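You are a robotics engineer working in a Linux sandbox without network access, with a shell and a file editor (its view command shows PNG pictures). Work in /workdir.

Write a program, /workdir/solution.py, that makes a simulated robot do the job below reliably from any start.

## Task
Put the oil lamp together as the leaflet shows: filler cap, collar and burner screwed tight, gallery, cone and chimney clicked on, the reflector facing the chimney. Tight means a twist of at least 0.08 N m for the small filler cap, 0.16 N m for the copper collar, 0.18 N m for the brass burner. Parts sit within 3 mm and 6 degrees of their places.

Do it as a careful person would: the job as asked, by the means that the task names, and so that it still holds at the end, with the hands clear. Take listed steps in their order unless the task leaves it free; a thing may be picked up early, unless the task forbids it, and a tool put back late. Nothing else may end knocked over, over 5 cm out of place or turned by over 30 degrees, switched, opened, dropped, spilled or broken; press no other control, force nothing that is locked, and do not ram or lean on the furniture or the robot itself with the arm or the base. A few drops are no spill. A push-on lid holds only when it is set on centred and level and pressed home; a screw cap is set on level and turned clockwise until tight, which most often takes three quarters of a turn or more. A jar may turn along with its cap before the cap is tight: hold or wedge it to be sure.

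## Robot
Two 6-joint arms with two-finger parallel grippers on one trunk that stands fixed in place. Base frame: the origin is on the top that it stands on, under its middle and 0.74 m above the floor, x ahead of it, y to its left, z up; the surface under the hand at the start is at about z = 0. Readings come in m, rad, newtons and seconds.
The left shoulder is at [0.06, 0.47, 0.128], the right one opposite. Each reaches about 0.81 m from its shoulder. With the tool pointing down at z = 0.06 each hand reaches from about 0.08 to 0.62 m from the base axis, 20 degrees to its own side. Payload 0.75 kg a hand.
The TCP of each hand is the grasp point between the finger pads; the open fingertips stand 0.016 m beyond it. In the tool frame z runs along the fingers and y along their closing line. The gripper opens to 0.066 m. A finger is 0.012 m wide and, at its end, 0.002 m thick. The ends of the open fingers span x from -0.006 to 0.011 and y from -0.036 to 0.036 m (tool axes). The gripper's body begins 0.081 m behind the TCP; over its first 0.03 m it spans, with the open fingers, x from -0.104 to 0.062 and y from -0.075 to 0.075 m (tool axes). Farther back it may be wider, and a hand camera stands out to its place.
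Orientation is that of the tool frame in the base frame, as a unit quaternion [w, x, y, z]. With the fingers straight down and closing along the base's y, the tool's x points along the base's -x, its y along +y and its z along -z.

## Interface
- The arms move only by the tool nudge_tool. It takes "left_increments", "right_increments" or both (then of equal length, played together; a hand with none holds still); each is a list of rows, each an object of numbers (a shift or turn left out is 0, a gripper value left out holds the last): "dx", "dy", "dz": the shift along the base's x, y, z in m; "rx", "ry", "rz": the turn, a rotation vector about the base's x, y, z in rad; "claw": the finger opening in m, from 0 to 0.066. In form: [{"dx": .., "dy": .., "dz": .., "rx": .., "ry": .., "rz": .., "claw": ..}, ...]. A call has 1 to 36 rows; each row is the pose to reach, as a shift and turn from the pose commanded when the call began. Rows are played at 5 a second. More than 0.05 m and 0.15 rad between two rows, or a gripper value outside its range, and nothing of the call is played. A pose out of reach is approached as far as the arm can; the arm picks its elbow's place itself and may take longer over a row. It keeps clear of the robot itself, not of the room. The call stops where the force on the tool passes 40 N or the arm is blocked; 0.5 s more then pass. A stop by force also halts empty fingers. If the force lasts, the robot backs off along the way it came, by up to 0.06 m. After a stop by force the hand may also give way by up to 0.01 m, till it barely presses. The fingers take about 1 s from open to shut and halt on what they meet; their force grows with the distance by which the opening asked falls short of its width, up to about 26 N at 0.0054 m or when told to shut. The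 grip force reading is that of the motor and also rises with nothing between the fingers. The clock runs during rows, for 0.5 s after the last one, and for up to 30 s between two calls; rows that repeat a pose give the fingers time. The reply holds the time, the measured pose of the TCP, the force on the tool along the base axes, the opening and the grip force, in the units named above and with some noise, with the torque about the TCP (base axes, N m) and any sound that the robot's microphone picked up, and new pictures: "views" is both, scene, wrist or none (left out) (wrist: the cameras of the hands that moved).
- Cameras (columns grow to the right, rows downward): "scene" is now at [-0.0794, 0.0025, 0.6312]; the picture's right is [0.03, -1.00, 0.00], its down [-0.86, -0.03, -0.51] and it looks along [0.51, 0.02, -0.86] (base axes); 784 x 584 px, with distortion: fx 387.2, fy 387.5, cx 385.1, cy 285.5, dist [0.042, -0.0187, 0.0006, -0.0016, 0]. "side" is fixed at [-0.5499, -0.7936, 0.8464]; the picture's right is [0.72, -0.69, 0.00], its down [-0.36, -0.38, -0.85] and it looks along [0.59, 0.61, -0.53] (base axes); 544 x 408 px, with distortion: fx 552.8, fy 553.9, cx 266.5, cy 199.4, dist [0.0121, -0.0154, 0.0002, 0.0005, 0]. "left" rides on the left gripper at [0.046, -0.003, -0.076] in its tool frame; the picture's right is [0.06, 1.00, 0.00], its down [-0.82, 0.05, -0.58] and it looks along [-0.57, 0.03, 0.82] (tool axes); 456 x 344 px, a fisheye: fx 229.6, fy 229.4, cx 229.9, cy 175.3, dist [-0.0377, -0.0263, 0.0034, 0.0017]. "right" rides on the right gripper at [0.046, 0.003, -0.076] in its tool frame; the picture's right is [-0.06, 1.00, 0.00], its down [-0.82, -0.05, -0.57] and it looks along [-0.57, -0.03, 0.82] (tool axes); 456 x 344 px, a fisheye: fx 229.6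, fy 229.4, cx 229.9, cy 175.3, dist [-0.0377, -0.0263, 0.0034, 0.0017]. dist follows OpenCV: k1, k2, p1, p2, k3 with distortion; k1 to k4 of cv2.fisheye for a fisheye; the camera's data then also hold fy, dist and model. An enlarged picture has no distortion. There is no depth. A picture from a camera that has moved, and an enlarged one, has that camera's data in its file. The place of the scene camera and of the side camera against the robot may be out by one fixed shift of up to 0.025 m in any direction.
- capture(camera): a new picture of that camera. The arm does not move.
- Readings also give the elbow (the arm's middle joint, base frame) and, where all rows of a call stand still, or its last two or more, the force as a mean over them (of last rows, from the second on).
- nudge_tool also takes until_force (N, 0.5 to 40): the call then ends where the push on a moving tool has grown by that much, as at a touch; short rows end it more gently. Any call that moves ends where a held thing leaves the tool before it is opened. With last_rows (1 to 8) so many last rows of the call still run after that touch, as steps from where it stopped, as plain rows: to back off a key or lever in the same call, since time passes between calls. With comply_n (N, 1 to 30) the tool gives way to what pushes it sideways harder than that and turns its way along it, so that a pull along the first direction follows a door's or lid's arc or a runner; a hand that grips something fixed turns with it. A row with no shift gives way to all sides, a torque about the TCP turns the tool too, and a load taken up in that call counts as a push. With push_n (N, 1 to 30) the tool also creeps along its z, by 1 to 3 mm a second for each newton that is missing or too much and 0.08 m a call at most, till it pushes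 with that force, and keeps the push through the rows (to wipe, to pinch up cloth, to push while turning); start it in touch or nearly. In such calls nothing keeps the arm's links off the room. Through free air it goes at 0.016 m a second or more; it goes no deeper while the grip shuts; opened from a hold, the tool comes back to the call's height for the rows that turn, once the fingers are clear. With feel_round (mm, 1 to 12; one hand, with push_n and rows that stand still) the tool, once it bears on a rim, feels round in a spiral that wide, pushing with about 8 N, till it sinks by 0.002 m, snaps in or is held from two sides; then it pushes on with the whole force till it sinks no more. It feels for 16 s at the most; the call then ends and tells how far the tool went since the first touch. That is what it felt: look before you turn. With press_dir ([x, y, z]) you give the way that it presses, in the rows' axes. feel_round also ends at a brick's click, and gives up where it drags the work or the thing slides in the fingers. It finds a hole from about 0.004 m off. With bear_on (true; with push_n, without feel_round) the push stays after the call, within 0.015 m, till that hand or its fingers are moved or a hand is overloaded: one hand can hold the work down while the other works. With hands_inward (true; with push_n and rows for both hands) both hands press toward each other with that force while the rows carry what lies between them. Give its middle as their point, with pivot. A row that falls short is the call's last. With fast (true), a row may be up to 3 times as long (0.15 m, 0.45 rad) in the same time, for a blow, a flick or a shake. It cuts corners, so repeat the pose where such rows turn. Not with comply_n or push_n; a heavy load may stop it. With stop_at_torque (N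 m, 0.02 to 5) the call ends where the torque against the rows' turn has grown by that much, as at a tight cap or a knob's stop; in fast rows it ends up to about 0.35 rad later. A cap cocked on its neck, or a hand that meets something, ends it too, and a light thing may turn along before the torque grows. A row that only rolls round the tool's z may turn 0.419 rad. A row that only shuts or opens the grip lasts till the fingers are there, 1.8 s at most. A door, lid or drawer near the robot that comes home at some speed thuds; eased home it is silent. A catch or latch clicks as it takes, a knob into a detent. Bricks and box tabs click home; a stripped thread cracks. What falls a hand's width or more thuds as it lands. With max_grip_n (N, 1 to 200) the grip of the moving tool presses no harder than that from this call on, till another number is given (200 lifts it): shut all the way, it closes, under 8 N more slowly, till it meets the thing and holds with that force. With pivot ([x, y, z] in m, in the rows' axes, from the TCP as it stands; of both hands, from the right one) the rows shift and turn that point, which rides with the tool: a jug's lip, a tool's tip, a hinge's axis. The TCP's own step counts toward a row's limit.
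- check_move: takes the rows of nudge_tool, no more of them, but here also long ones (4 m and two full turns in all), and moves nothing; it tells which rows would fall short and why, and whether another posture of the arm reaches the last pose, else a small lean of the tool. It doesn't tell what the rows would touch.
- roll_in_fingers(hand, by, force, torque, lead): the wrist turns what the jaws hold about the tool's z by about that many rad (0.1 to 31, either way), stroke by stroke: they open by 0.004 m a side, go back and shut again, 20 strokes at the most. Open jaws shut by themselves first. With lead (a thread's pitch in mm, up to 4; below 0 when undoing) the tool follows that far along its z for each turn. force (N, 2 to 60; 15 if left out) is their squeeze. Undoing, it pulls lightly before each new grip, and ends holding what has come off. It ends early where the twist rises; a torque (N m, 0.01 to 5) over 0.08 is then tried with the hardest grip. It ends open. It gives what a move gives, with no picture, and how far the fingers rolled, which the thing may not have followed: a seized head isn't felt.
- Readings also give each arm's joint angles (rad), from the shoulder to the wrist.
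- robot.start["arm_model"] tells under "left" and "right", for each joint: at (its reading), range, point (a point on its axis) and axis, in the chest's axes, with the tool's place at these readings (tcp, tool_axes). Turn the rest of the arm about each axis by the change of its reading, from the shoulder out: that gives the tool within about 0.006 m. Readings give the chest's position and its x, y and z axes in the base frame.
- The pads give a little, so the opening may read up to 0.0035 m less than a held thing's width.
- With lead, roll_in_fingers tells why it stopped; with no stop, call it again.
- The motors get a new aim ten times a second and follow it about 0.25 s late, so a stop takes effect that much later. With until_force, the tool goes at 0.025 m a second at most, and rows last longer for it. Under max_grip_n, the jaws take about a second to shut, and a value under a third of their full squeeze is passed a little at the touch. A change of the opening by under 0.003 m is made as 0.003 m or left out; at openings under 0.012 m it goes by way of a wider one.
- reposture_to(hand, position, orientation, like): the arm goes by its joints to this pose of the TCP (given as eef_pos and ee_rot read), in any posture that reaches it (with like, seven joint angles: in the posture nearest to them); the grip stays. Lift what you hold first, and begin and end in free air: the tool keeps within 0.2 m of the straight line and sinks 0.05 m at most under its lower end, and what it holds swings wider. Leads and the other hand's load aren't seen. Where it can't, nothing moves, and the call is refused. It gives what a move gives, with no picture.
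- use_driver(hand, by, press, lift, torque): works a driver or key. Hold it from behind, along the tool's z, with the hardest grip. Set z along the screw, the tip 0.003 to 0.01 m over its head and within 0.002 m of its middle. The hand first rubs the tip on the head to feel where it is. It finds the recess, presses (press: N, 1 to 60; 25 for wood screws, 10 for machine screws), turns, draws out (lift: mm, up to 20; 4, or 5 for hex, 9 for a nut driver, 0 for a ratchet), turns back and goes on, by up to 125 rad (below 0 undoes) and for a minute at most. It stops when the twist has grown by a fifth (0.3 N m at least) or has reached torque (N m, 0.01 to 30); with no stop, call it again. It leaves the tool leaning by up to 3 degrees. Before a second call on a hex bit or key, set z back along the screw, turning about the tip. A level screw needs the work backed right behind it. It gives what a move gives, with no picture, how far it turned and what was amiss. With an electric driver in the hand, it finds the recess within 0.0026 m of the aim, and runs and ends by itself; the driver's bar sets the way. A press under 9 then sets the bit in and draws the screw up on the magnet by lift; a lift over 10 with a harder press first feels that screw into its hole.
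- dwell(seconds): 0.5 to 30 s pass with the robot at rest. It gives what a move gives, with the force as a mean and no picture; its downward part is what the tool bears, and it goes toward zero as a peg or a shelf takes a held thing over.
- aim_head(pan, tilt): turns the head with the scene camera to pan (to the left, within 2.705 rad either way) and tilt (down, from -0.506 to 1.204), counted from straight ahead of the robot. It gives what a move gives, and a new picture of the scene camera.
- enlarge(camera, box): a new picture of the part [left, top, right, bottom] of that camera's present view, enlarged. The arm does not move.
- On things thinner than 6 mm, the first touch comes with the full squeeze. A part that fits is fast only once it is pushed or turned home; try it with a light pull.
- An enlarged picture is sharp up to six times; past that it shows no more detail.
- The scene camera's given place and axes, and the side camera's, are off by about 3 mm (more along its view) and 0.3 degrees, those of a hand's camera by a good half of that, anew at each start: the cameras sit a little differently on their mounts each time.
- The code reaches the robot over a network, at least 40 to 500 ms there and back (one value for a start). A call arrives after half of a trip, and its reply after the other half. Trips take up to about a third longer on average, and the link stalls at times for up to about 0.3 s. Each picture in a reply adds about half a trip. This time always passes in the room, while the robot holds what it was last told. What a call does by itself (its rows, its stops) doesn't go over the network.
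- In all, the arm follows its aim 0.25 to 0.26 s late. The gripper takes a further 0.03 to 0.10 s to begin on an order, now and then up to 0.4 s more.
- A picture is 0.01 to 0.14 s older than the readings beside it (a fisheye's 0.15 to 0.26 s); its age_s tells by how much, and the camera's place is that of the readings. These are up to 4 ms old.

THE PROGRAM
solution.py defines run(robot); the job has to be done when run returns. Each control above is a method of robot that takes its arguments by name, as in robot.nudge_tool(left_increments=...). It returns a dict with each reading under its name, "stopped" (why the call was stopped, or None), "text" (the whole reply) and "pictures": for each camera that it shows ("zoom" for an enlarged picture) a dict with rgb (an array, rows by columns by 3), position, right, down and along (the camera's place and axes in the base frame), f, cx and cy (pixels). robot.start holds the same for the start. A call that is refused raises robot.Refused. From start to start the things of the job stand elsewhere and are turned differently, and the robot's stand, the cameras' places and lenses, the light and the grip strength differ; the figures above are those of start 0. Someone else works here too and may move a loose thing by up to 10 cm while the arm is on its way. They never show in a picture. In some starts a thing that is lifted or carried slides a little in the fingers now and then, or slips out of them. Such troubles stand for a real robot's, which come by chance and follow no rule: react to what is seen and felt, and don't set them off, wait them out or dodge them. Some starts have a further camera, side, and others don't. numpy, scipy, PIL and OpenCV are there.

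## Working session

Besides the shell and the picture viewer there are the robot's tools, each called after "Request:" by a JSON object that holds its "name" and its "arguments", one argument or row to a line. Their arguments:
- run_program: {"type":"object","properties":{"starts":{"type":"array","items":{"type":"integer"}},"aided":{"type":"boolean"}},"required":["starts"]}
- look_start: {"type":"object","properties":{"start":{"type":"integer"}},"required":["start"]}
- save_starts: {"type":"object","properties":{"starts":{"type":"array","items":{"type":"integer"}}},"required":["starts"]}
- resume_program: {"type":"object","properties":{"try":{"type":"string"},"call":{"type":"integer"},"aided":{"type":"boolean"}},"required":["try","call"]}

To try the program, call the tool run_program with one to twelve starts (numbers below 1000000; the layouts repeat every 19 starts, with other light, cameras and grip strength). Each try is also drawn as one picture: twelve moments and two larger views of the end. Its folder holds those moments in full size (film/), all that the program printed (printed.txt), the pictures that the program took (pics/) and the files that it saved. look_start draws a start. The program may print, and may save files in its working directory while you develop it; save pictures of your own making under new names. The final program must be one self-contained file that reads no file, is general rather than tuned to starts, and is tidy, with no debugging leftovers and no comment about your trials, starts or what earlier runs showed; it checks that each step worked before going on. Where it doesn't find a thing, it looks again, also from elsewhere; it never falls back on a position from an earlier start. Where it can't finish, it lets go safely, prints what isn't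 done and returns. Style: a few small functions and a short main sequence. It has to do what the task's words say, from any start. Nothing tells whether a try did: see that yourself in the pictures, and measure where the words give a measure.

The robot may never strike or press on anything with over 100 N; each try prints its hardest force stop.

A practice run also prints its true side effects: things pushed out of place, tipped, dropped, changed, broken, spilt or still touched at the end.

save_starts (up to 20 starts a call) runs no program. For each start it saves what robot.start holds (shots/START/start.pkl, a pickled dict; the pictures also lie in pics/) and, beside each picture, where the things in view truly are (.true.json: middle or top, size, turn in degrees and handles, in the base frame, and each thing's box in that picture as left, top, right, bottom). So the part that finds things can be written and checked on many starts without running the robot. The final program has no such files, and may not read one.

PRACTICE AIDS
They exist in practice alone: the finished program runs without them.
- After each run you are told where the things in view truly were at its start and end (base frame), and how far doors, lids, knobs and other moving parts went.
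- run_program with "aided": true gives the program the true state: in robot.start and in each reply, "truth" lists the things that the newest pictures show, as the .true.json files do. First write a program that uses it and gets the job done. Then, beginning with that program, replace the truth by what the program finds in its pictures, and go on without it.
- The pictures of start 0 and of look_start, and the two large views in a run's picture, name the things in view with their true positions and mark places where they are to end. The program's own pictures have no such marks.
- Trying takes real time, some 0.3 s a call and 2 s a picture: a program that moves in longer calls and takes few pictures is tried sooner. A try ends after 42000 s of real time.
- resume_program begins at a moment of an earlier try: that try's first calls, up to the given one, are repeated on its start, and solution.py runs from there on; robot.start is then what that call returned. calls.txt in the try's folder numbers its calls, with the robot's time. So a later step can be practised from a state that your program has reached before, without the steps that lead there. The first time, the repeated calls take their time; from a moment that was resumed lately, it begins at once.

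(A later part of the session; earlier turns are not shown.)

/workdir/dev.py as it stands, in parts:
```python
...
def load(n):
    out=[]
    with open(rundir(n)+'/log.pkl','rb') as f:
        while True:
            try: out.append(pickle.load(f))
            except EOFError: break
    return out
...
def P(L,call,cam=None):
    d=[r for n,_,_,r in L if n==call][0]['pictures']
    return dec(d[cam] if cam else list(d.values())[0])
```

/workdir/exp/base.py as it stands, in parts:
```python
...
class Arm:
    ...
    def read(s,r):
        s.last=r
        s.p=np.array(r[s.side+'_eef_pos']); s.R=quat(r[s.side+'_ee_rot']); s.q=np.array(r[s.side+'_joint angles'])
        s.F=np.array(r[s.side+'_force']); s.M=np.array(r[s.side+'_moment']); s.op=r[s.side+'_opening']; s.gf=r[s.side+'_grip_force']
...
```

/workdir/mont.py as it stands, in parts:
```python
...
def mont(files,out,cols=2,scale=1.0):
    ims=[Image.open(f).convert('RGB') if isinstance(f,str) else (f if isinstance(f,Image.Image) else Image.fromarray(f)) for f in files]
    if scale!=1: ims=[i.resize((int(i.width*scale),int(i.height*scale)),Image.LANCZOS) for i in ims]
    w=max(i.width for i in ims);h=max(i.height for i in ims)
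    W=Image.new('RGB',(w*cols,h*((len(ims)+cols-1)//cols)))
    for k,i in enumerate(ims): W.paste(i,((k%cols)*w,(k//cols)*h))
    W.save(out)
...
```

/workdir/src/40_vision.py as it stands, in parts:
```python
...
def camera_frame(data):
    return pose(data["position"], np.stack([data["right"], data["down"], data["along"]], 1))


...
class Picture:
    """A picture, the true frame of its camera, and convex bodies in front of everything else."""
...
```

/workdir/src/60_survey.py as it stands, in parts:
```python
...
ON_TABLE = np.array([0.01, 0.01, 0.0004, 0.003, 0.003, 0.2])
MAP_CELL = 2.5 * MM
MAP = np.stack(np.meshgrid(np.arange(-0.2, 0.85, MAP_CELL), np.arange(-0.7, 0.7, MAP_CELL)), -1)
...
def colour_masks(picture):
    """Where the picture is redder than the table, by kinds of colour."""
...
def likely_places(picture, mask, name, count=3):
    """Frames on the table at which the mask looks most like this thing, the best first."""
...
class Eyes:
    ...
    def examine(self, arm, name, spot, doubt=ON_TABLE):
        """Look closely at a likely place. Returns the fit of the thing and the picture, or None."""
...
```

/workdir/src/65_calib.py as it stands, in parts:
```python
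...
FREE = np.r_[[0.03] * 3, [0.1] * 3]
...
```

```bash
cd /workdir && cat src/50_room.py src/60_survey.py src/65_calib.py
```

```text
# ---------------------------------------------------------------- moving among the things

SAFE = 0.015


def facing_down(x, y, z, yaw):
    return standing(x, y, yaw, z) @ turn(y=np.pi)


class Room:
    """Where everything is believed to be, and ways through it for the arms."""

    def __init__(self, robot):
        self.robot = robot
        self.arms = [Arm(robot, "left"), Arm(robot, "right")]
        self.places = {}                 # frames of the things that stand or lie on their own
        self.mounted = {}                # frames, in the fount's, of the parts that are on the lamp
        self.lamp = MODELS["fount"]
        self.in_holder = set(IN_HOLDER)
        self.random = np.random.default_rng(0)

    def model(self, name):
        return self.lamp if name == "fount" else MODELS[name]

    def other(self, arm):
        return self.arms[arm is self.arms[0]]

    def things(self, *without):
        return [(self.model(name), frame) for name, frame in self.places.items() if name not in without]

    def robot_parts(self, arms):
        parts = [(MAST, np.eye(4))] + [(PLINTH, pose(shoulder(side) * [1, 1, 0])) for side in (1, -1)]
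        for arm in arms:
            parts += zip((UPPER_LINK, FORE_LINK, WHOLE_HAND), links(arm.side, arm.q))
        return parts

    def clearance(self, arm, postures, without=(), opening=None, load=None, table=True):
        """The least gap, up to 0.04 m, round the arm and its load in each posture."""
        frames = np.array([links(arm.side, q) for q in postures])
        opening = arm.opening if opening is None else opening
        hand = [PALM.skin, finger(opening, 1), finger(opening, -1)]
        if load or arm.load:
            name, held = load or arm.load
            hand.append(apply(held, self.model(name).skin))
        spine = np.linspace([0, 0, 0], [0, 0, FOREARM], 11)
        hand, fore, upper = (np.einsum("kij,nj->kni", frames[:, link, :3, :3], points) + frames[:, link, None, :3, 3]
                             for link, points in ((2, np.concatenate(hand)), (1, spine), (0, spine[5:])))
        gaps = [np.full(len(frames), 0.04), fore[..., 2].min(1) - 0.045]
        gaps.append(hand[..., 2].min(1) if table else hand[:, :len(PALM.skin), 2].min(1))
        other = self.other(arm)
        carried = [(self.model(other.load[0]), other.tool @ other.load[1])] if other.load else []
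        limbs = np.concatenate([fore, upper], 1)
        for model, frame in self.things(*without) + self.robot_parts([other]) + carried:
            gaps.append(model.distance(apply(inv(frame), hand)).min(1))
            if model is not PLINTH:
                gaps.append(model.distance(apply(inv(frame), limbs), 0.09).min(1) - 0.045)
        own = np.einsum("kji,knj->kni", frames[:, 0, :3, :3], hand - frames[:, 0, None, :3, 3])
        return np.min(gaps + [UPPER_LINK.distance(own).min(1)], 0)

    def way_is_free(self, arm, start, end, margins):
        """Whether the straight way between two postures keeps clear; margins are those of its two ends."""
        travel = np.abs(end - start) @ [0.55, 0.55, 0.45, 0.2, 0.22, 0.12]
        shares = np.linspace(0, 1, int(travel / 0.02) + 3)
        needed = np.minimum(SAFE, np.minimum(margins[0] + 0.06 * travel * shares, margins[1] + 0.06 * travel * (1 - shares)))
        postures = start + shares[:, None] * (end - start)
        return all((self.clearance(arm, postures[some]) >= needed[some]).all() for some in (slice(2, None, 5), slice(1, -1)))

    def route(self, arm, goal):
        """Postures by way of which the arm gets to the goal posture."""
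        ends = [arm.q, goal]
        margins = np.minimum(self.clearance(arm, ends) - 0.003, SAFE)
        if self.way_is_free(arm, *ends, margins):
            return [goal]
        nodes = list(ends)
        for q, rise in product(ends, (0.04, 0.09, 0.16, 0.24)):
            nodes.append(inverse(arm.side, shift(z=rise) @ forward(arm.side, q)))
        for _ in range(4):
            for share in self.random.uniform(0, 1, 14):
                q = ends[0] + share * (ends[1] - ends[0]) + self.random.normal(0, [0.25, 0.25, 0.25, 0.1, 0.2, 0.1])
                q[1] -= self.random.uniform(0, 0.6)
                nodes.append(np.clip(q, JOINT_LOW + [0.2, 0.8, 0.3, 0.2, 2.2, 0.1], JOINT_HIGH - 0.15))
            nodes = ends + [q for q in nodes[2:] if q is not None and self.clearance(arm, [q])[0] > SAFE]
            way = self.shortest_way(arm, nodes, np.r_[margins, [SAFE] * (len(nodes) - 2)])
            if way:
                return way
        raise Trouble(f"there is no free way for the {arm.name} arm")

    def shortest_way(self, arm, nodes, margins):
        tools = np.array([forward(arm.side, q)[:3, 3] for q in nodes])
        lengths, checked = cdist(tools, tools) + 0.1 * cdist(nodes, nodes) + 0.03, set()
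        for _ in range(60):
            before = dijkstra(lengths, indices=0, return_predecessors=True)[1]
            if before[1] < 0:
                return None
            chain = [1]
            while chain[0]:
                chain.insert(0, before[chain[0]])
            for a, b in zip(chain, chain[1:]):
                if (a, b) not in checked and not self.way_is_free(arm, nodes[a], nodes[b], margins[[a, b]]):
                    lengths[a, b] = lengths[b, a] = 0
                    break
                checked.add((a, b))
            else:
                return [nodes[k] for k in chain[1:]]
        return None

    def move(self, arm, tool, claw=None):
        arm.travel(self.route(arm, arm.joints_for(tool)), claw=claw)

    def park(self, *arms):
        """Take the hands out of the work and out of the head camera's view."""
        for arm in arms or self.arms:
            home = facing_down(0.26, 0.52 * arm.side, 0.29, 0.25 * arm.side)
            if size(change(arm.tool, home)) > 0.08:
                self.move(arm, home)


# ---------------------------------------------------------------- finding the things

def disc(radius):
    return [(radius * np.cos(a), radius * np.sin(a)) for a in np.linspace(0, 2 * np.pi, 24)]


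def rectangle(xs, ys):
    return [(xs[0], ys[0]), (xs[1], ys[0]), (xs[1], ys[1]), (xs[0], ys[1])]


CHIMNEY_OUTLINE = [(z / MM - 75, way * r / MM) for way in (1, -1)
                   for r, z in MODELS["chimney"].pieces[0][1].outline[1:-1][::way]]
CHIMNEY_LYING = shift(z=0.0325) @ turn(y=100 * DEG) @ shift(z=-0.075)
# colour, outline from above (mm), the height of that outline, and the turns worth trying
LOOKS = {
    "fount": ("red", disc(70), 0.03, [0]),
    "leaflet": ("any", rectangle((-214, 214), (0, 40)), 0.0, range(-150, -29, 3)),
    "holder": ("warm", rectangle((-80, 80), (-38, 38)), 0.008, range(0, 180, 5)),
    "chimney": ("pale", CHIMNEY_OUTLINE, 0.033, range(0, 360, 6)),
    "gallery": ("warm", disc(30), 0.006, [0]),
    "burner": ("warm", disc(24), 0.014, [0]),
    "collar": ("warm", disc(21), 0.01, [0]),
    "cone": ("pale", disc(16), 0.015, [0]),
    "cap": ("warm", disc(14), 0.01, [0]),
}
ON_TABLE = np.array([0.01, 0.01, 0.0004, 0.003, 0.003, 0.2])
MAP_CELL = 2.5 * MM
MAP = np.stack(np.meshgrid(np.arange(-0.2, 0.85, MAP_CELL), np.arange(-0.7, 0.7, MAP_CELL)), -1)


def warmth(picture):
    colour = np.log(picture.image + 8)
    return colour[..., 0] - colour[..., 2], colour[..., 0] - colour[..., 1]


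def colour_masks(picture):
    """Where the picture is redder than the table, by kinds of colour."""
    over_blue, over_green = warmth(picture)
    values = over_blue[(picture.free > 0) & (picture.image.mean(2) > 45)]
    table = np.median(values[values < np.percentile(values, 5) + 0.18])
    lift = over_blue - table
    red = (lift > 0.6) & (over_green > 0.8 * over_blue)
    masks = {"any": lift > 0.11, "red": red, "warm": (lift > 0.42) & ~red, "pale": (lift > 0.09) & (lift < 0.42)}
    return {kind: (mask & (picture.free > 0)).astype(np.float32) for kind, mask in masks.items()}


def silhouette(picture, model, frame):
    mask = np.zeros(picture.free.shape, np.uint8)
    for inner, shape in model.pieces:
        rings = picture.project(apply(frame @ inner, shape.skin()))
        slices = [rings[k:k + 24] for k in range(0, len(rings) - 12, 12)] if isinstance(shape, Lathe) else [rings]
        for points in slices:
            cv2.fillConvexPoly(mask, cv2.convexHull(np.clip(points, -3e3, 3e3).round().astype(np.int32)), 1)
    return mask


def likely_places(picture, mask, name, count=3):
    """Frames on the table at which the mask looks most like this thing, the best first."""
    _, outline, height, turns = LOOKS[name]
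    spots = picture.project(np.dstack([MAP, np.full(MAP.shape[:2], height)])).astype(np.float32)
    from_above, scores = cv2.remap(mask, spots, None, cv2.INTER_LINEAR), []
    half = int(np.linalg.norm(outline, axis=1).max() * MM / MAP_CELL) + 7
    for degrees in turns:
        inside = np.zeros((2 * half + 1,) * 2, np.float32)
        corners = np.array(outline) @ turn(z=degrees * DEG)[:2, :2].T * MM / MAP_CELL + half
        cv2.fillPoly(inside, [corners.round().astype(np.int32)], 1)
        around = cv2.dilate(inside, cv2.getStructuringElement(cv2.MORPH_ELLIPSE, (11, 11))) - inside
        scores.append(cv2.filter2D(from_above, -1, inside / inside.sum() - around / around.sum(),
                                   borderType=cv2.BORDER_CONSTANT))
    best, which, found = np.max(scores, 0), np.argmax(scores, 0), []
    while len(found) < count and best.max() > 0.25:
        cell = np.unravel_index(best.argmax(), best.shape)
        found.append(standing(*MAP[cell], turns[which[cell]] * DEG))
        best[np.linalg.norm(MAP - MAP[cell], axis=2) < 0.03] = 0
    return found


def colour_agrees(picture, name, frame):
    """Whether the model covers its own colour; copper is redder than brass."""
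    inside = (silhouette(picture, MODELS[name], frame) & picture.free) > 0
    if not inside.any():
        return False
    over_blue, over_green = (np.median(channel[inside]) for channel in warmth(picture))
    coppery = over_green > 0.55 * over_blue
    return (colour_masks(picture)[LOOKS[name][0]][inside].mean() > 0.4
            and (name not in ("cap", "collar", "burner", "gallery") or coppery == (name == "collar")))


class Eyes:
    """The cameras. Pass an arm for that hand's camera, or None for the head's."""

    def __init__(self, room):
        self.room, self.robot = room, room.robot
        self.head = self.robot.start["pictures"]["scene"]
        self.head_frame = camera_frame(self.head)

    def develop(self, arm, data):
        if arm:
            fingers = [apply(arm.tool, finger(arm.opening, way)) for way in (1, -1)]
            return Picture(data, arm.tool @ arm.mount, fingers)
        parts = self.room.robot_parts([]) + [part for arm in self.room.arms for part in
                                             zip((UPPER_LINK, FORE_LINK, PALM), links(arm.side, arm.q))]
        bodies = [apply(frame @ inner, shape.skin()) for model, frame in parts for inner, shape in model.pieces]
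        bodies += [apply(arm.tool, finger(arm.opening, way)) for arm in self.room.arms for way in (1, -1)]
        return Picture(data, self.head_frame, bodies)

    def overview(self, arm=None):
        camera = arm.name if arm else "scene"
        return self.develop(arm, self.robot.capture(camera=camera)["pictures"][camera])

    def close_up(self, arm, point, radius):
        """An enlarged picture of the ball round this point."""
        lens, frame = (arm.lens, arm.tool @ arm.mount) if arm else (self.head, self.head_frame)
        rim = project(lens, frame, point + radius * np.concatenate([frame[:3, :3].T, -frame[:3, :3].T]))
        whole = np.array(lens["rgb"].shape[1::-1])
        aspect = np.ones(2) if arm else whole / whole[1]
        half = np.minimum(max(np.ptp(rim, axis=0).max() / 2, 40 if arm else 49) * aspect, whole / 2)
        middle = np.clip((rim.min(0) + rim.max(0)) / 2, half, whole - half)
        box = np.r_[middle - half, middle + half].round().astype(int).tolist()
        return self.develop(arm, self.robot.enlarge(camera=arm.name if arm else "scene", box=box)["pictures"]["zoom"])

    def examine(self, arm, name, spot, doubt=ON_TABLE):
        """Look closely at a likely place. Returns the fit of the thing and the picture, or None."""
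        model = self.room.model(name)
        turns = {"fount": range(0, 360, 6), "holder": (-4, 0, 4, 176, 180, 184), "chimney": (-5, 0, 5)}.get(name, [0])
        guesses = [spot @ turn(z=k * DEG) @ (CHIMNEY_LYING if name == "chimney" else np.eye(4)) for k in turns]
        picture = self.close_up(arm, apply(guesses[0], model.ball[0]), model.ball[1] + 0.02)
        others = [(MODELS["reflector"], self.room.places["reflector"])] if "reflector" in self.room.places else []
        guess = max((picture.slide(model, frame, 0.012, others) for frame in guesses), key=lambda tried: tried[1])[0]
        fit = Fit(model, [picture], guess, doubt, others)
        note(name, fit.match, colour_agrees(picture, name, fit.frame), fit.frame[:3, 3])
        return (fit, picture) if fit.match > 0.45 and colour_agrees(picture, name, fit.frame) else None

    def search(self, names, arm=None):
        """Find these things in one camera's view and note their places. Returns those that it does not show."""
        room, picture = self.room, self.overview(arm)
        masks = colour_masks(picture)
        for name in names:
            room.places.pop(name, None)
        for name in (name for name in LOOKS if name in names):
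            known = sum((silhouette(picture, *thing) for thing in room.things("reflector")), 0 * picture.free)
            mask = masks[LOOKS[name][0]] * (cv2.dilate(known, np.ones((5, 5))) == 0)
            for spot in likely_places(picture, mask, name):
                if name == "leaflet":
                    room.places[name] = spot
                elif seen := self.examine(arm, name, spot):
                    room.places[name] = seen[0].frame
                if name in room.places:
                    break
            if name == "holder" and name in room.places:
                room.places.update({part: room.places[name] @ IN_HOLDER[part] for part in room.in_holder})
        return [name for name in names if name not in room.places]


# ---------------------------------------------------------------- calibration

OFFSET_DOUBT = np.array([1.3, 0.6, 0.7, 1.6, 2.5, 3.5]) * DEG
MOUNT_DOUBT = np.r_[[2 * MM] * 3, [0.25 * DEG] * 3]
HEAD_DOUBT = np.r_[[0.015] * 3, [0.3 * DEG] * 3]
FREE = np.r_[[0.03] * 3, [0.1] * 3]


def viewpoint(arm, target, azimuth, tilt, roll, distance, aside=13 * DEG):
    """The tool pose from which the hand's camera sees the target, clear of the fingers."""
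    axes = (turn(z=azimuth) @ turn(y=np.pi - tilt) @ turn(z=roll))[:3, :3]
    return pose(target - axes @ (arm.mount[:3, 3] + distance * np.array([-np.sin(aside), 0, np.cos(aside)])), axes)


def varied_views(room, arm, count):
    """Postures, as unlike one another as may be, that look at the fount."""
    target, postures = apply(room.places["fount"], [0, 0, 0.04]), []
    outward = np.arctan2(*(target - shoulder(arm.side))[1::-1])
    for azimuth, tilt, roll, distance in room.random.uniform([-1.9, 0, -2.6, 0.19], [1.9, 0.9, 2.6, 0.3], (500, 4)):
        q = inverse(arm.side, viewpoint(arm, target, outward + azimuth, tilt, roll, distance), margin=0.15)
        if q is not None and forward(arm.side, q)[2, 3] > 0.13 and abs(q[3]) < 1.1 and len(postures) < 70:
            postures.append(q)
    postures = np.array(postures).reshape(-1, 6)
    postures = postures[room.clearance(arm, postures) > 0.039] if len(postures) else postures
    if len(postures) < count:
        raise Trouble(f"the {arm.name} hand cannot look at the fount")
    spread = cdist(*[postures * [3, 2, 2, 1.3, 1.3, 0.5]] * 2)
    chosen = [np.argmin(np.abs(postures[:, 3]) + np.abs(postures[:, 5]))]
    while len(chosen) < count:
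        chosen.append(spread[chosen].min(0).argmax())
    return postures[chosen[:1] + sorted(chosen[1:], key=lambda k: postures[k, 5])]


class Calibration:
    """Finds the joint offsets and the cameras' true mounts that make all views of the fount agree."""

    def __init__(self, room, eyes):
        self.room, self.eyes, self.sightings = room, eyes, []
        self.mounts, self.head = {arm: arm.mount for arm in room.arms}, eyes.head_frame
        fount = room.places["fount"]
        self.values = np.r_[np.zeros(30), fount[:2, 3], heading(fount)]

    def add(self, arm, fit, picture):
        noise = np.diag(np.r_[[0.5 * MM] * 3, [0.15 * DEG] * 3] ** 2) if arm else 0
        weight = np.linalg.cholesky(np.linalg.inv(np.linalg.inv(fit.information + np.diag(FREE ** -2)) + noise)).T
        self.sightings.append((arm, arm and arm.read, inv(picture.frame) @ fit.frame, weight))
        self.values = least_squares(self.misses, self.values, x_scale=0.01, loss="soft_l1", f_scale=2.0).x
        for each in self.room.arms:
            each.offsets, each.mount = self.of_arm(self.values, each)
        self.eyes.head_frame = changed(self.head, self.values[24:30])
        self.room.places["fount"] = standing(*self.values[30:])

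    def of_arm(self, values, arm):
        own = values[:12] if arm.side > 0 else values[12:24]
        return own[:6], changed(self.mounts[arm], own[6:])

    def misses(self, values):
        misses = [values[:30] / np.r_[OFFSET_DOUBT, MOUNT_DOUBT, OFFSET_DOUBT, MOUNT_DOUBT, HEAD_DOUBT]]
        for arm, read, seen, weight in self.sightings:
            if arm:
                offsets, mount = self.of_arm(values, arm)
                camera = forward(arm.side, read + offsets) @ mount
            else:
                camera = changed(self.head, values[24:30])
            misses.append(weight @ change(camera @ seen, standing(*values[30:])))
        return np.concatenate(misses)


def sight_fount(room, eyes, arm, first):
    """Fit the fount in the hand's picture; at first it may be far from where it is expected."""
    guess, model = room.places["fount"], room.lamp
    picture = eyes.close_up(arm, apply(guess, [0, 0, 0.035]), 0.125 if first else 0.095)
    fits = []
    for angle in (-0.12, 0, 0.12) if first else (0,):
        start = picture.slide(model, guess @ turn(z=angle), 0.06 if first else 0.025, level=False)[0]
        fits.append(Fit(model, [picture], guess, FREE, room.things("fount", "leaflet"), start, (14, 11, 8, 6, 4, 3, 3)))
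    fit = max(fits, key=lambda fit: fit.match)
    note("fount view", fit.match, change(fit.frame, guess) * [1e3, 1e3, 1e3, 57, 57, 57])
    return (fit, picture) if fit.match > 0.55 else None


def calibrate(room, eyes):
    room.park()
    picture = eyes.overview()
    spots = likely_places(picture, colour_masks(picture)["red"], "fount", 1)
    seen = spots and eyes.examine(None, "fount", spots[0], np.r_[FREE[:3], ON_TABLE[3:]])
    if not seen:
        raise Trouble("the fount is not to be seen")
    room.places["fount"] = seen[0].frame
    calibration = Calibration(room, eyes)
    calibration.add(None, *seen)
    eyes.search(["leaflet", "holder"])
    for arm in room.arms:
        views = 0
        for q in varied_views(room, arm, 7):
            arm.travel(room.route(arm, q))
            if seen := sight_fount(room, eyes, arm, views == 0):
                calibration.add(arm, *seen)
                views += 1
        room.park(arm)
        if views < 5:
            raise Trouble(f"the {arm.name} hand's camera does not find the fount")
    note("misses", calibration.misses(calibration.values)[30:].reshape(-1, 6).std(1), calibration.values[:30] * 1e3)
```

```bash
cd /workdir && cat exp/note.py exp/log.py exp/e10.py dev.py dv.py mont.py mk.sh
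```

```text
def note(*a): print('  .',*[round(float(x),3) if isinstance(x,(float,np.floating)) else x for x in a])


import pickle
np.set_printoptions(precision=2,suppress=True,linewidth=200)
class Log:
    def __init__(s,robot):
        s.r=robot; s.start=robot.start; s.Refused=robot.Refused; s.n=0
        s.f=open('log.pkl','wb'); s.save('start',{},robot.start)
    def save(s,name,kw,rep):
        d=dict(rep); s.last=rep
        if 'truth' in rep:
            s.__dict__.setdefault('T',{}).update({t['name'].split()[-1]:t for t in rep['truth'] if not(t['name']=='leaflet' and abs(t['centre'][1])>.5)})
        d['pictures']={c:{k:(v if k!='rgb' else cv2.imencode('.png',v)[1]) for k,v in p.items()} for c,p in rep.get('pictures',{}).items()}
        pickle.dump((s.n,name,kw,d),s.f); s.f.flush()
    def __getattr__(s,name):
        fn=getattr(s.r,name)
        def call(**kw):
            s.n+=1
            rep=fn(**kw); s.save(name,kw,rep); return rep
        return call
def show(A,t='',goal=None):
    r=A.reply; n=A.name
    ex={k:v for k,v in r.items() if not k.startswith(('left_','right_','chest','head')) and k not in('text','truth','pictures','time_s') and v is not None and 'joints allow' not in k}
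    e=change(A.tool,goal)*np.r_[[1000]*3,[57.3]*3] if goal is not None else ''
    print(f'#{A.robot.n}',t,'p',A.tool[:3,3]*1000,e,'F',A.force,'M',r[n+'_moment'],'op',A.opening,r[n+'_grip_force'],ex or '')
def tshow(robot,*names):
    for n in names: t=robot.T[n]; print('   T',n,t['centre'],t['yaw'],t['tilt'],{k:v for k,v in t.items() if k not in('name','centre','yaw','tilt','size','foot_top_z')} or '')
def downward(x,y,z,yaw): return standing(x,y,yaw,z)@turn(y=np.pi)
def tpose(robot,n,off=(0,0,0)):
    t=robot.T[n]; return standing(t['centre'][0],t['centre'][1],t['yaw']*DEG)@pose(off)
def go(A,T,t='',**kw):
    A.travel([A.joints_for(T)],**kw); show(A,t+' travel',T)
def st(A,T,t='',n=3,**kw):
    for i in range(n): A.creep(A.joints_for(T),**kw)
    show(A,t+' creep',T)
def tr(robot,*names):
    robot.capture(camera='scene'); tshow(robot,*names)
def setup(robot):
    robot=Log(robot); R=Arm(robot,'right'); L=Arm(robot,'left')
    L.offsets=np.array([-1.05,0.04,-0.12,1.05,1.87,-0.65])*DEG; R.offsets=np.array([-1.25,0.32,0.02,1.45,1.54,-5.58])*DEG
    return robot,L,R
def fine(A,T,t='',tol=.0007,n=8):
    for i in range(n):
        A.creep(A.joints_for(T)); e=change(A.tool,T)
        if size(e[:2])<tol and abs(e[2])<.0015: break
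    show(A,t+f' fine{i+1}',T)
def down_to(A,T,F,t=''):
    A.creep(A.joints_for(T),step=.003,until_force=F); A.reply={k:v for k,v in A.reply.items() if not k.startswith('stopped in')}; A.reply['stopped']=(A.reply['stopped'] or '')[:40]; show(A,t+' down',T)
def roll(A,**kw):
    r=A.robot.roll_in_fingers(hand=A.name,**kw); A.take(r); A.lose_command(); show(A,'roll')
def still(A,n=3,t='still',**kw):
    A.play([A.command]*n,**kw); show(A,t)
def twist(A,by,t='twist',step=.2,**kw):
    n=int(np.ceil(abs(by)/step)); d=np.r_[0,0,0,0,0,-A.side*by]; q0=A.read[5]
    A.play([A.command+d*k/n for k in range(1,n+1)]+[A.command+d],**kw); show(A,t+f' {-A.side*(A.read[5]-q0):.2f} q6 {A.read[5]:.2f}')
def aim(target,az,tilt,roll,d,off=10):
    Rm=(turn(z=az*DEG)@turn(y=np.pi-tilt*DEG)@turn(z=roll*DEG))[:3,:3]
    return pose(np.array(target)-Rm@np.array([.046-d*np.sin(off*DEG),0,-.076+d*np.cos(off*DEG)]),Rm)
def proj(pic,P):
    d=np.atleast_2d(P)-pic['position']
    x,y,z=d@pic['right'],d@pic['down'],d@pic['along']; k=pic.get('dist')
    if pic.get('model')=='fisheye':
        r=np.hypot(x,y)+1e-12; t=np.arctan2(r,z); td=t*(1+k[0]*t**2+k[1]*t**4); u,v=x/r*td,y/r*td
    else: u,v=x/z,y/z
    return np.stack([pic['cx']+pic['f']*u,pic['cy']+pic['f']*v],-1)
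def zoomat(robot,cam,P,half):
    pic=robot.capture(camera=cam)['pictures'][cam]; c=proj(pic,P)[0]; h,w=pic['rgb'].shape[:2]
    hy=half*(h/w if cam=='scene' else 1); x=np.clip(c[0],half,w-half); y=np.clip(c[1],hy,h-hy)
    return robot.enlarge(camera=cam,box=[int(round(v)) for v in (x-half,y-hy,x+half,y+hy)])['pictures']['zoom']
import time
def cmp(robot,room):
    robot.capture(camera='scene')
    for n,f in room.places.items():
        if n in robot.T:
            t=robot.T[n]; c={'fount':(0,.0047,0),'leaflet':(0,.093,0),'chimney':(0,0,.075),'reflector':(0,-.0045,.09)}.get(n,(0,0,0))
            print(n,(apply(f,c)[:2]-t['centre'][:2])*1000,round(wrap(heading(f)-t['yaw']*DEG)/DEG,1) if n in('fount','leaflet','holder') else '',end='; ')
    print()
def run(robot):
    robot=Log(robot); room=Room(robot); eyes=Eyes(room); t=time.process_time()
    calibrate(room,eyes); print('cpu',time.process_time()-t)
    print('missing',eyes.search(list(LOOKS))); cmp(robot,room); print('cpu',time.process_time()-t)
import pickle, json, glob, os, numpy as np, cv2
from PIL import Image
from mont import mont
np.set_printoptions(precision=4,suppress=True,linewidth=200)
def rundir(n):
    return sorted(glob.glob(f'/workdir/runs/{n:03d}_*'))[0] if isinstance(n,int) else n
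def load(n):
    out=[]
    with open(rundir(n)+'/log.pkl','rb') as f:
        while True:
            try: out.append(pickle.load(f))
            except EOFError: break
    return out
def pic(n,call,cam=None):
    fs=sorted(glob.glob(rundir(n)+f'/pics/{call:03d}_{cam or "*"}.png'))
    f=fs[0]; d=json.load(open(f[:-4]+'.json'))
    for k in ('position','right','down','along','dist'):
        if k in d: d[k]=np.array(d[k])
    d['rgb']=np.array(Image.open(f).convert('RGB')); return d

def dec(p):
    p=dict(p); p['rgb']=cv2.imdecode(p['rgb'],cv2.IMREAD_COLOR); return p
def P(L,call,cam=None):
    d=[r for n,_,_,r in L if n==call][0]['pictures']
    return dec(d[cam] if cam else list(d.values())[0])
"""dev helpers on top of the final sources"""
from dev import *
import glob as _g
for _f in sorted(_g.glob('/workdir/src/*.py')): exec(compile(open(_f).read(),_f,'exec'))
from exp.base import truth
np.set_printoptions(precision=2,suppress=True,linewidth=200)
def draw(p,items,k=1.,crop=True,others=()):
    im=cv2.resize(p.data['rgb'],None,fx=k,fy=k,interpolation=cv2.INTER_CUBIC); Q=[]
    im=np.ascontiguousarray(im)
    for (m,f),col in zip(items,[(0,255,0),(255,0,255),(0,255,255),(255,255,0)]*4):
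        q=(p.project(apply(f,p.lines(m,f,others)[0]))+.5)*k-.5; Q.append(q)
        for x,y in q: cv2.circle(im,(int(round(x*8)),int(round(y*8))),5,col,-1,cv2.LINE_AA,3)
    q=np.concatenate(Q)
    if crop and len(q):
        lo=np.maximum(q.min(0).astype(int)-15,0); hi=q.max(0).astype(int)+15; im=im[lo[1]:hi[1],lo[0]:hi[0]]
    return im
def fitsize(im,s=330):
    k=s/max(im.shape[:2]); return cv2.resize(im,None,fx=k,fy=k,interpolation=cv2.INTER_AREA if k<1 else cv2.INTER_CUBIC)
def drawfit(p,items,s=330,others=()):
    return fitsize(draw(p,items,min(6,s/max(draw(p,items,1,others=others).shape[:2])),others=others),s)
def dims(make,D,free,obs,reaches,dsig=2.):
    """obs: list of [picture, frame, doubt, others]; refines D (mm) and frames"""
    D=dict(D); D0=dict(D); nf=len(free); G=lambda d:make(type('G',(),d)); g0=[o[1].copy() for o in obs]
    for reach in reaches:
        m=G(D); ms=[G(dict(D,**{n:D[n]+.01})) for n in free]; H=np.zeros((nf+6*len(obs),)*2); g=np.zeros(len(H)); st=[]
        for k,(p,f,doubt,others) in enumerate(obs):
            eye=apply(inv(f),p.eye); allp=m.edges(eye)[0]; pts,tan=p.lines(m,f,others)
            idx=[np.argmin(((allp-q)**2).sum(1)) for q in pts]
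            F=Fit.__new__(Fit); F.frame=f; sl,off,con=F.measure(p,pts,tan,reach)
            J=np.zeros((len(pts),len(H))); s=slice(nf+6*k,nf+6*k+6); J[:,s]=sl
            for a,m2 in enumerate(ms):
                e=m2.edges(eye)[0]
                if len(e)==len(allp): J[:,a]=(((e[idx]-pts)@f[:3,:3].T)*sl[:,:3]).sum(1)/.01
            sg=max(.5,reach/4); w=np.clip((con-.03)/.1,0,1)/(sg**2+off**2)
            H+=J.T@(J*w[:,None]); g+=J.T@(w*off); st.append(np.mean((abs(off)<1.2)&(con>.04)))
            pr=1/np.array(doubt)**2; H[s,s]+=np.diag(pr); g[s]-=pr*change(f,g0[k])
        for a,n in enumerate(free): H[a,a]+=1/dsig**2; g[a]-=(D[n]-D0[n])/dsig**2
        x=np.linalg.solve(H,g)
        for a,n in enumerate(free): D[n]+=x[a]
        for k,o in enumerate(obs): o[1]=changed(o[1],x[nf+6*k:][:6])
    sd=np.sqrt(np.diag(np.linalg.inv(H)))
    print(', '.join(f'{n}={D[n]:.2f}' +(f'({sd[a]:.1f})' if sd[a]>.15 else '') for a,n in enumerate(free))); print('match',np.round(st,2))
    return D,G(D)
OFF={'left':np.array([-1.05,0.04,-0.12,1.05,1.87,-0.65])*DEG,'right':np.array([-1.25,0.32,0.02,1.45,1.54,-5.58])*DEG}
def handpic(L,k,hand):
    r=[r for n,_,_,r in L if n<=k and hand+'_eef_pos' in r][-1]; q=np.array(r[hand+'_joint angles'])[[0,1,3,4,5,6]]; s=1 if hand=='left' else -1
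    d=P(L,k); return Picture(d,forward(s,q+OFF[hand])@inv(forward(s,q))@camera_frame(d))
SH=dict(zip((0,2,4,7,14,16),pickle.load(open('/workdir/sh.pkl','rb'))))
def scenepic(s,k):
    L=load(f'/workdir/runs/006_start{s}'); d=P(L,k); T=truth(L[0][3]); T.update(truth(L[3][3]))
    return Picture(d,pose(-SH[s])@camera_frame(d)),T
def tframe(t): return standing(t['centre'][0],t['centre'][1],t['yaw']*DEG)
def note(*a): print('  .',*[round(float(x),3) if isinstance(x,(float,np.floating)) else x for x in a])
import sys
from PIL import Image
def mont(files,out,cols=2,scale=1.0):
    ims=[Image.open(f).convert('RGB') if isinstance(f,str) else (f if isinstance(f,Image.Image) else Image.fromarray(f)) for f in files]
    if scale!=1: ims=[i.resize((int(i.width*scale),int(i.height*scale)),Image.LANCZOS) for i in ims]
    w=max(i.width for i in ims);h=max(i.height for i in ims)
    W=Image.new('RGB',(w*cols,h*((len(ims)+cols-1)//cols)))
    for k,i in enumerate(ims): W.paste(i,((k%cols)*w,(k//cols)*h))
    W.save(out)
if __name__=='__main__':
    mont(sys.argv[4:],sys.argv[1],int(sys.argv[2]),float(sys.argv[3]))
cat src/*.py exp/note.py exp/log.py exp/$1.py > solution.py; python -m py_compile solution.py
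```

View /workdir/start0/pics/000_scene.png

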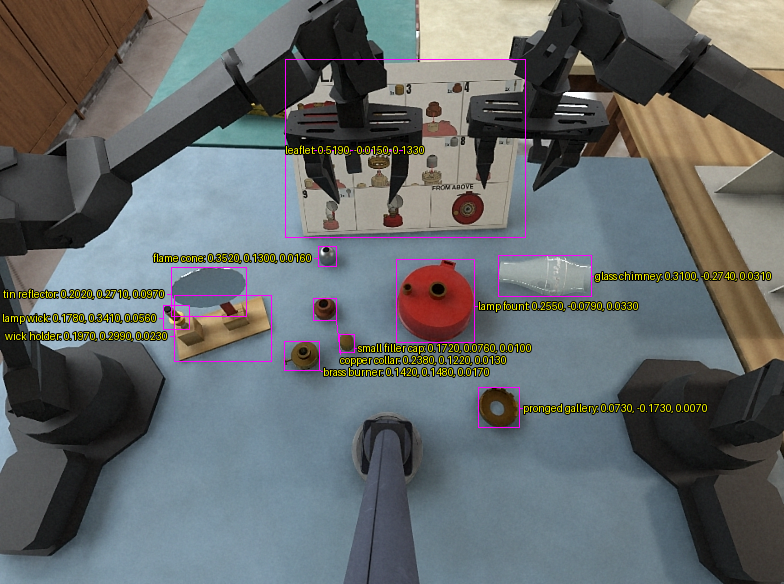

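```bash
cd /workdir && ls runs shots runs/020_start11 runs/020_start11/pics; cat runs/020_start11/printed.txt | head -30
```

```text
runs:
002_start1
003_start1
004_start1
005_start1
006_start0
006_start14
006_start16
006_start2
006_start4
006_start7
007_start11
007_start3
007_start6
008_start11
009_start11
010_start11
010_start3
011_start11
012_start11
013_start11
014_start11
015_start11
016_start11
017_start11
018_start11
019_start11
020_start11

runs/020_start11:
calls.txt
film
film.png
log.pkl
pics
printed.txt
solution.py

runs/020_start11/pics:
000_left.json
000_left.png
000_right.json
000_right.png
000_scene.json
000_scene.png
000_side.json
000_side.png
004_scene.json
004_scene.png
005_zoom.json
005_zoom.png

shots:
0
1
10
11
12
13
14
15
16
17
18
2
3
4
5
6
7
8
9
  . fount 0.287 True [0.75 0.27 0.  ]
Traceback (most recent call last):
  File "solution.py", line 1033, in run
    calibrate(room,eyes); print('cpu',time.process_time()-t)
    ~~~~~~~~~^^^^^^^^^^^
  File "solution.py", line 935, in calibrate
    raise Trouble("the fount is not to be seen")
<run_path>.Trouble: the fount is not to be seen
```

```bash
cd /workdir && cat > t4.py <<'E'
from dv import *
L=load(20); d=P(L,4); p=Picture(d,camera_frame(d))
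m=colour_masks(p)
mont([d['rgb']]+[(np.dstack([m[k]]*3)*255).astype(np.uint8) for k in ('red','warm','pale')],'v/a.png',2,.8)
print(likely_places(p,m['red'],'fount',3))
E
python t4.py
```

```text
[array([[1.  , 0.  , 0.  , 0.77],
       [0.  , 1.  , 0.  , 0.28],
       [0.  , 0.  , 1.  , 0.  ],
       [0.  , 0.  , 0.  , 1.  ]]), array([[1.  , 0.  , 0.  , 0.74],
       [0.  , 1.  , 0.  , 0.28],
       [0.  , 0.  , 1.  , 0.  ],
       [0.  , 0.  , 0.  , 1.  ]]), array([[1.  , 0.  , 0.  , 0.75],
       [0.  , 1.  , 0.  , 0.25],
       [0.  , 0.  , 1.  , 0.  ],
       [0.  , 0.  , 0.  , 1.  ]])]
```

View /workdir/v/a.png

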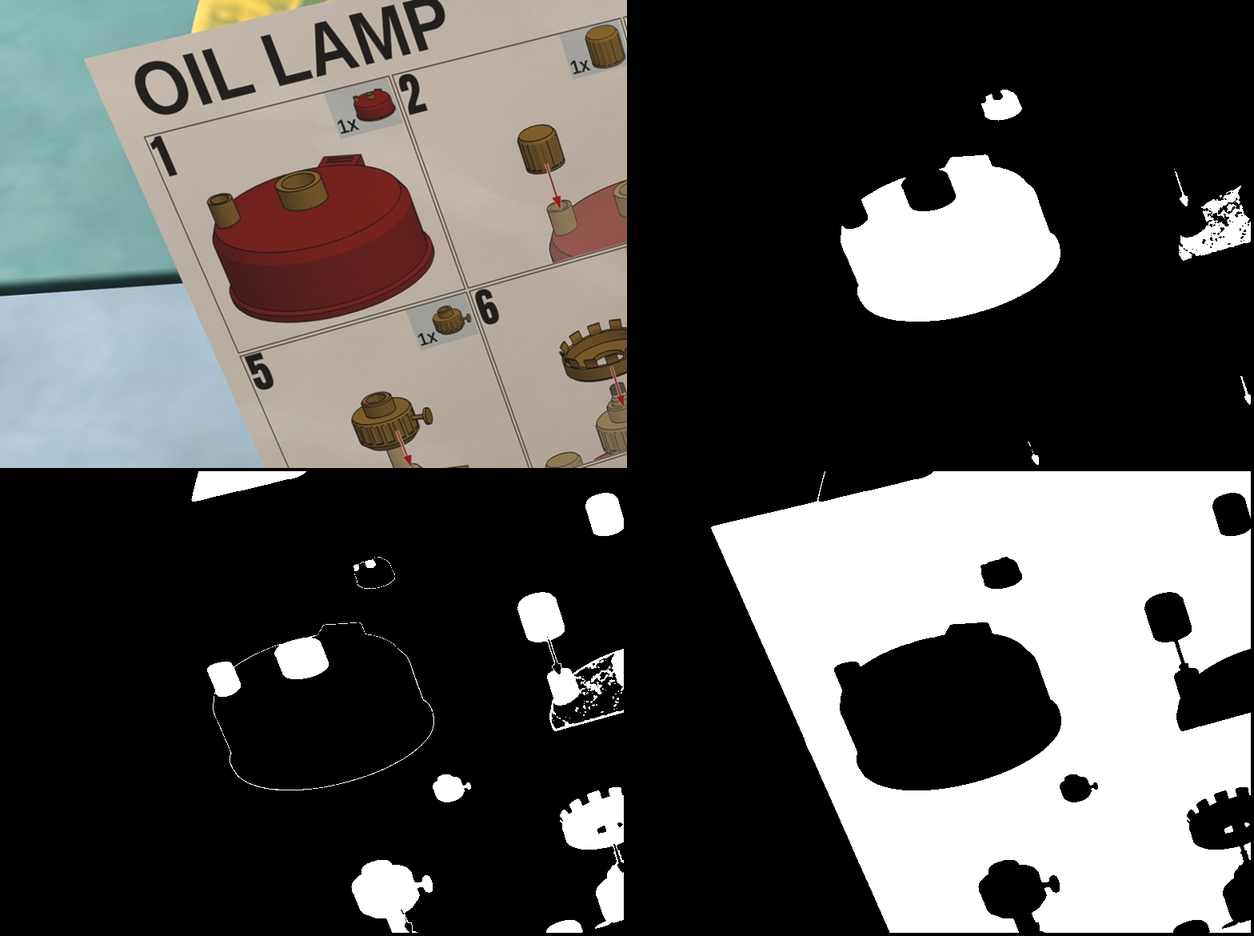

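```bash
cd /workdir && sed -i 's/P(L,4)/P(L,3)/' t4.py && python t4.py; cat runs/020_start11/calls.txt | cut -c1-200
```

```text
[array([[1.  , 0.  , 0.  , 0.77],
       [0.  , 1.  , 0.  , 0.28],
       [0.  , 0.  , 1.  , 0.  ],
       [0.  , 0.  , 0.  , 1.  ]]), array([[ 1.  ,  0.  ,  0.  ,  0.26],
       [ 0.  ,  1.  ,  0.  , -0.05],
       [ 0.  ,  0.  ,  1.  ,  0.  ],
       [ 0.  ,  0.  ,  0.  ,  1.  ]]), array([[1.  , 0.  , 0.  , 0.74],
       [0.  , 1.  , 0.  , 0.28],
       [0.  , 0.  , 1.  , 0.  ],
       [0.  , 0.  , 0.  , 1.  ]])]
1 4.3 s nudge_tool
2 7.8 s nudge_tool
3 8.1 s capture
4 8.8 s enlarge
```

View /workdir/v/a.png

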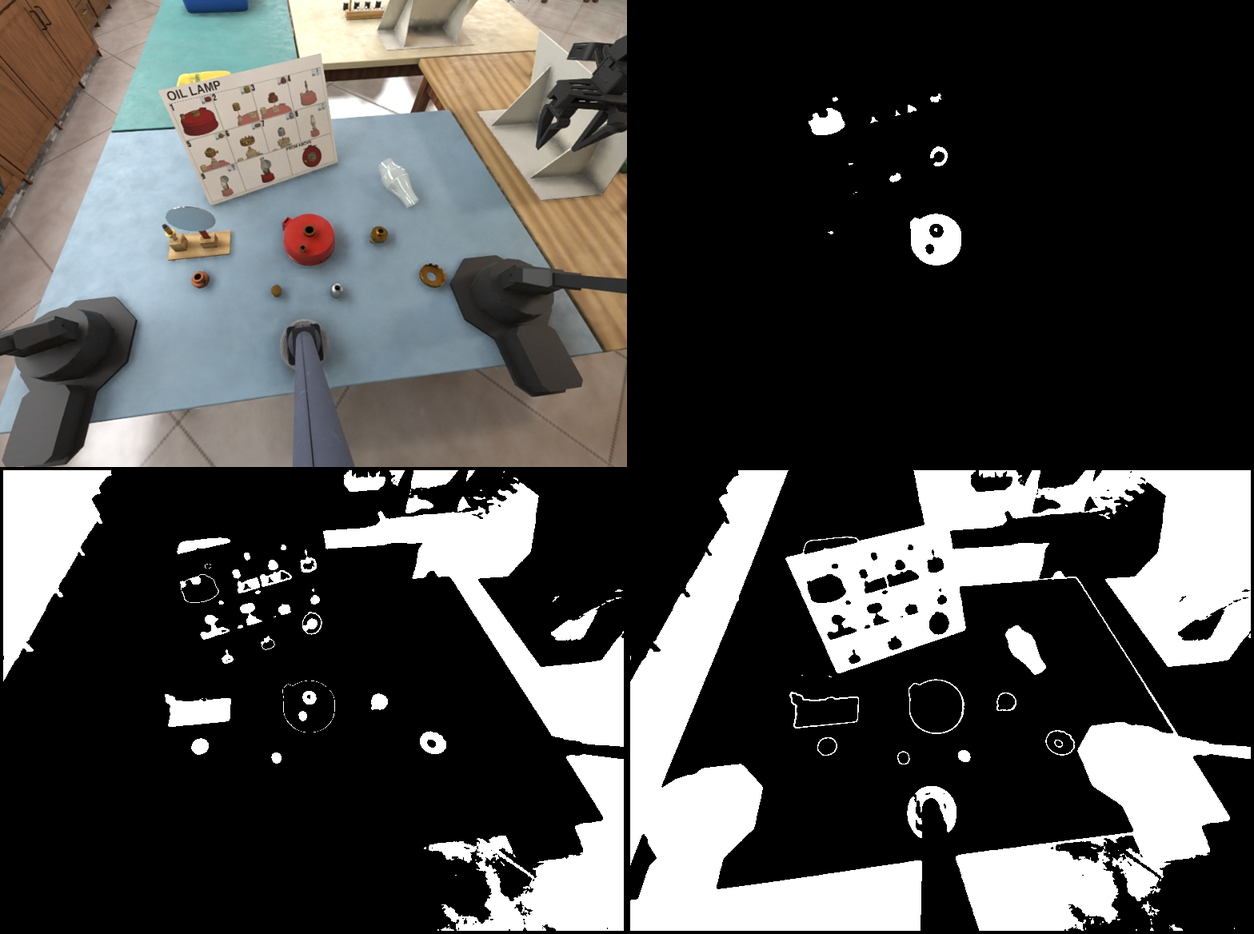

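```bash
cd /workdir && python - <<'E'
s=open('src/60_survey.py').read()
s=s.replace('''np.arange(-0.7, 0.7, MAP_CELL)), -1)
''','''np.arange(-0.7, 0.7, MAP_CELL)), -1)
IN_REACH = np.hypot(MAP[..., 0] - 0.06, np.abs(MAP[..., 1]) - 0.47) < 0.63
''')
s=s.replace('''    best, which, found = np.max(scores, 0), np.argmax(scores, 0), []
''','''    best, which, found = np.max(scores, 0) * (IN_REACH | (name == "leaflet")), np.argmax(scores, 0), []
''')
s=s.replace("axis=2) < 0.03] = 0","axis=2) < (0.07 if name == \"fount\" else 0.03)] = 0")
open('src/60_survey.py','w').write(s)
s=open('src/65_calib.py').read()
s=s.replace('''    spots = likely_places(picture, colour_masks(picture)["red"], "fount", 1)
    seen = spots and eyes.examine(None, "fount", spots[0], np.r_[FREE[:3], ON_TABLE[3:]])
''','''    spots = likely_places(picture, colour_masks(picture)["red"], "fount")
    seen = next(filter(None, (eyes.examine(None, "fount", spot, np.r_[FREE[:3], ON_TABLE[3:]]) for spot in spots)), None)
''')
open('src/65_calib.py','w').write(s)
E
sh mk.sh e10
```

```text
(no output)
```

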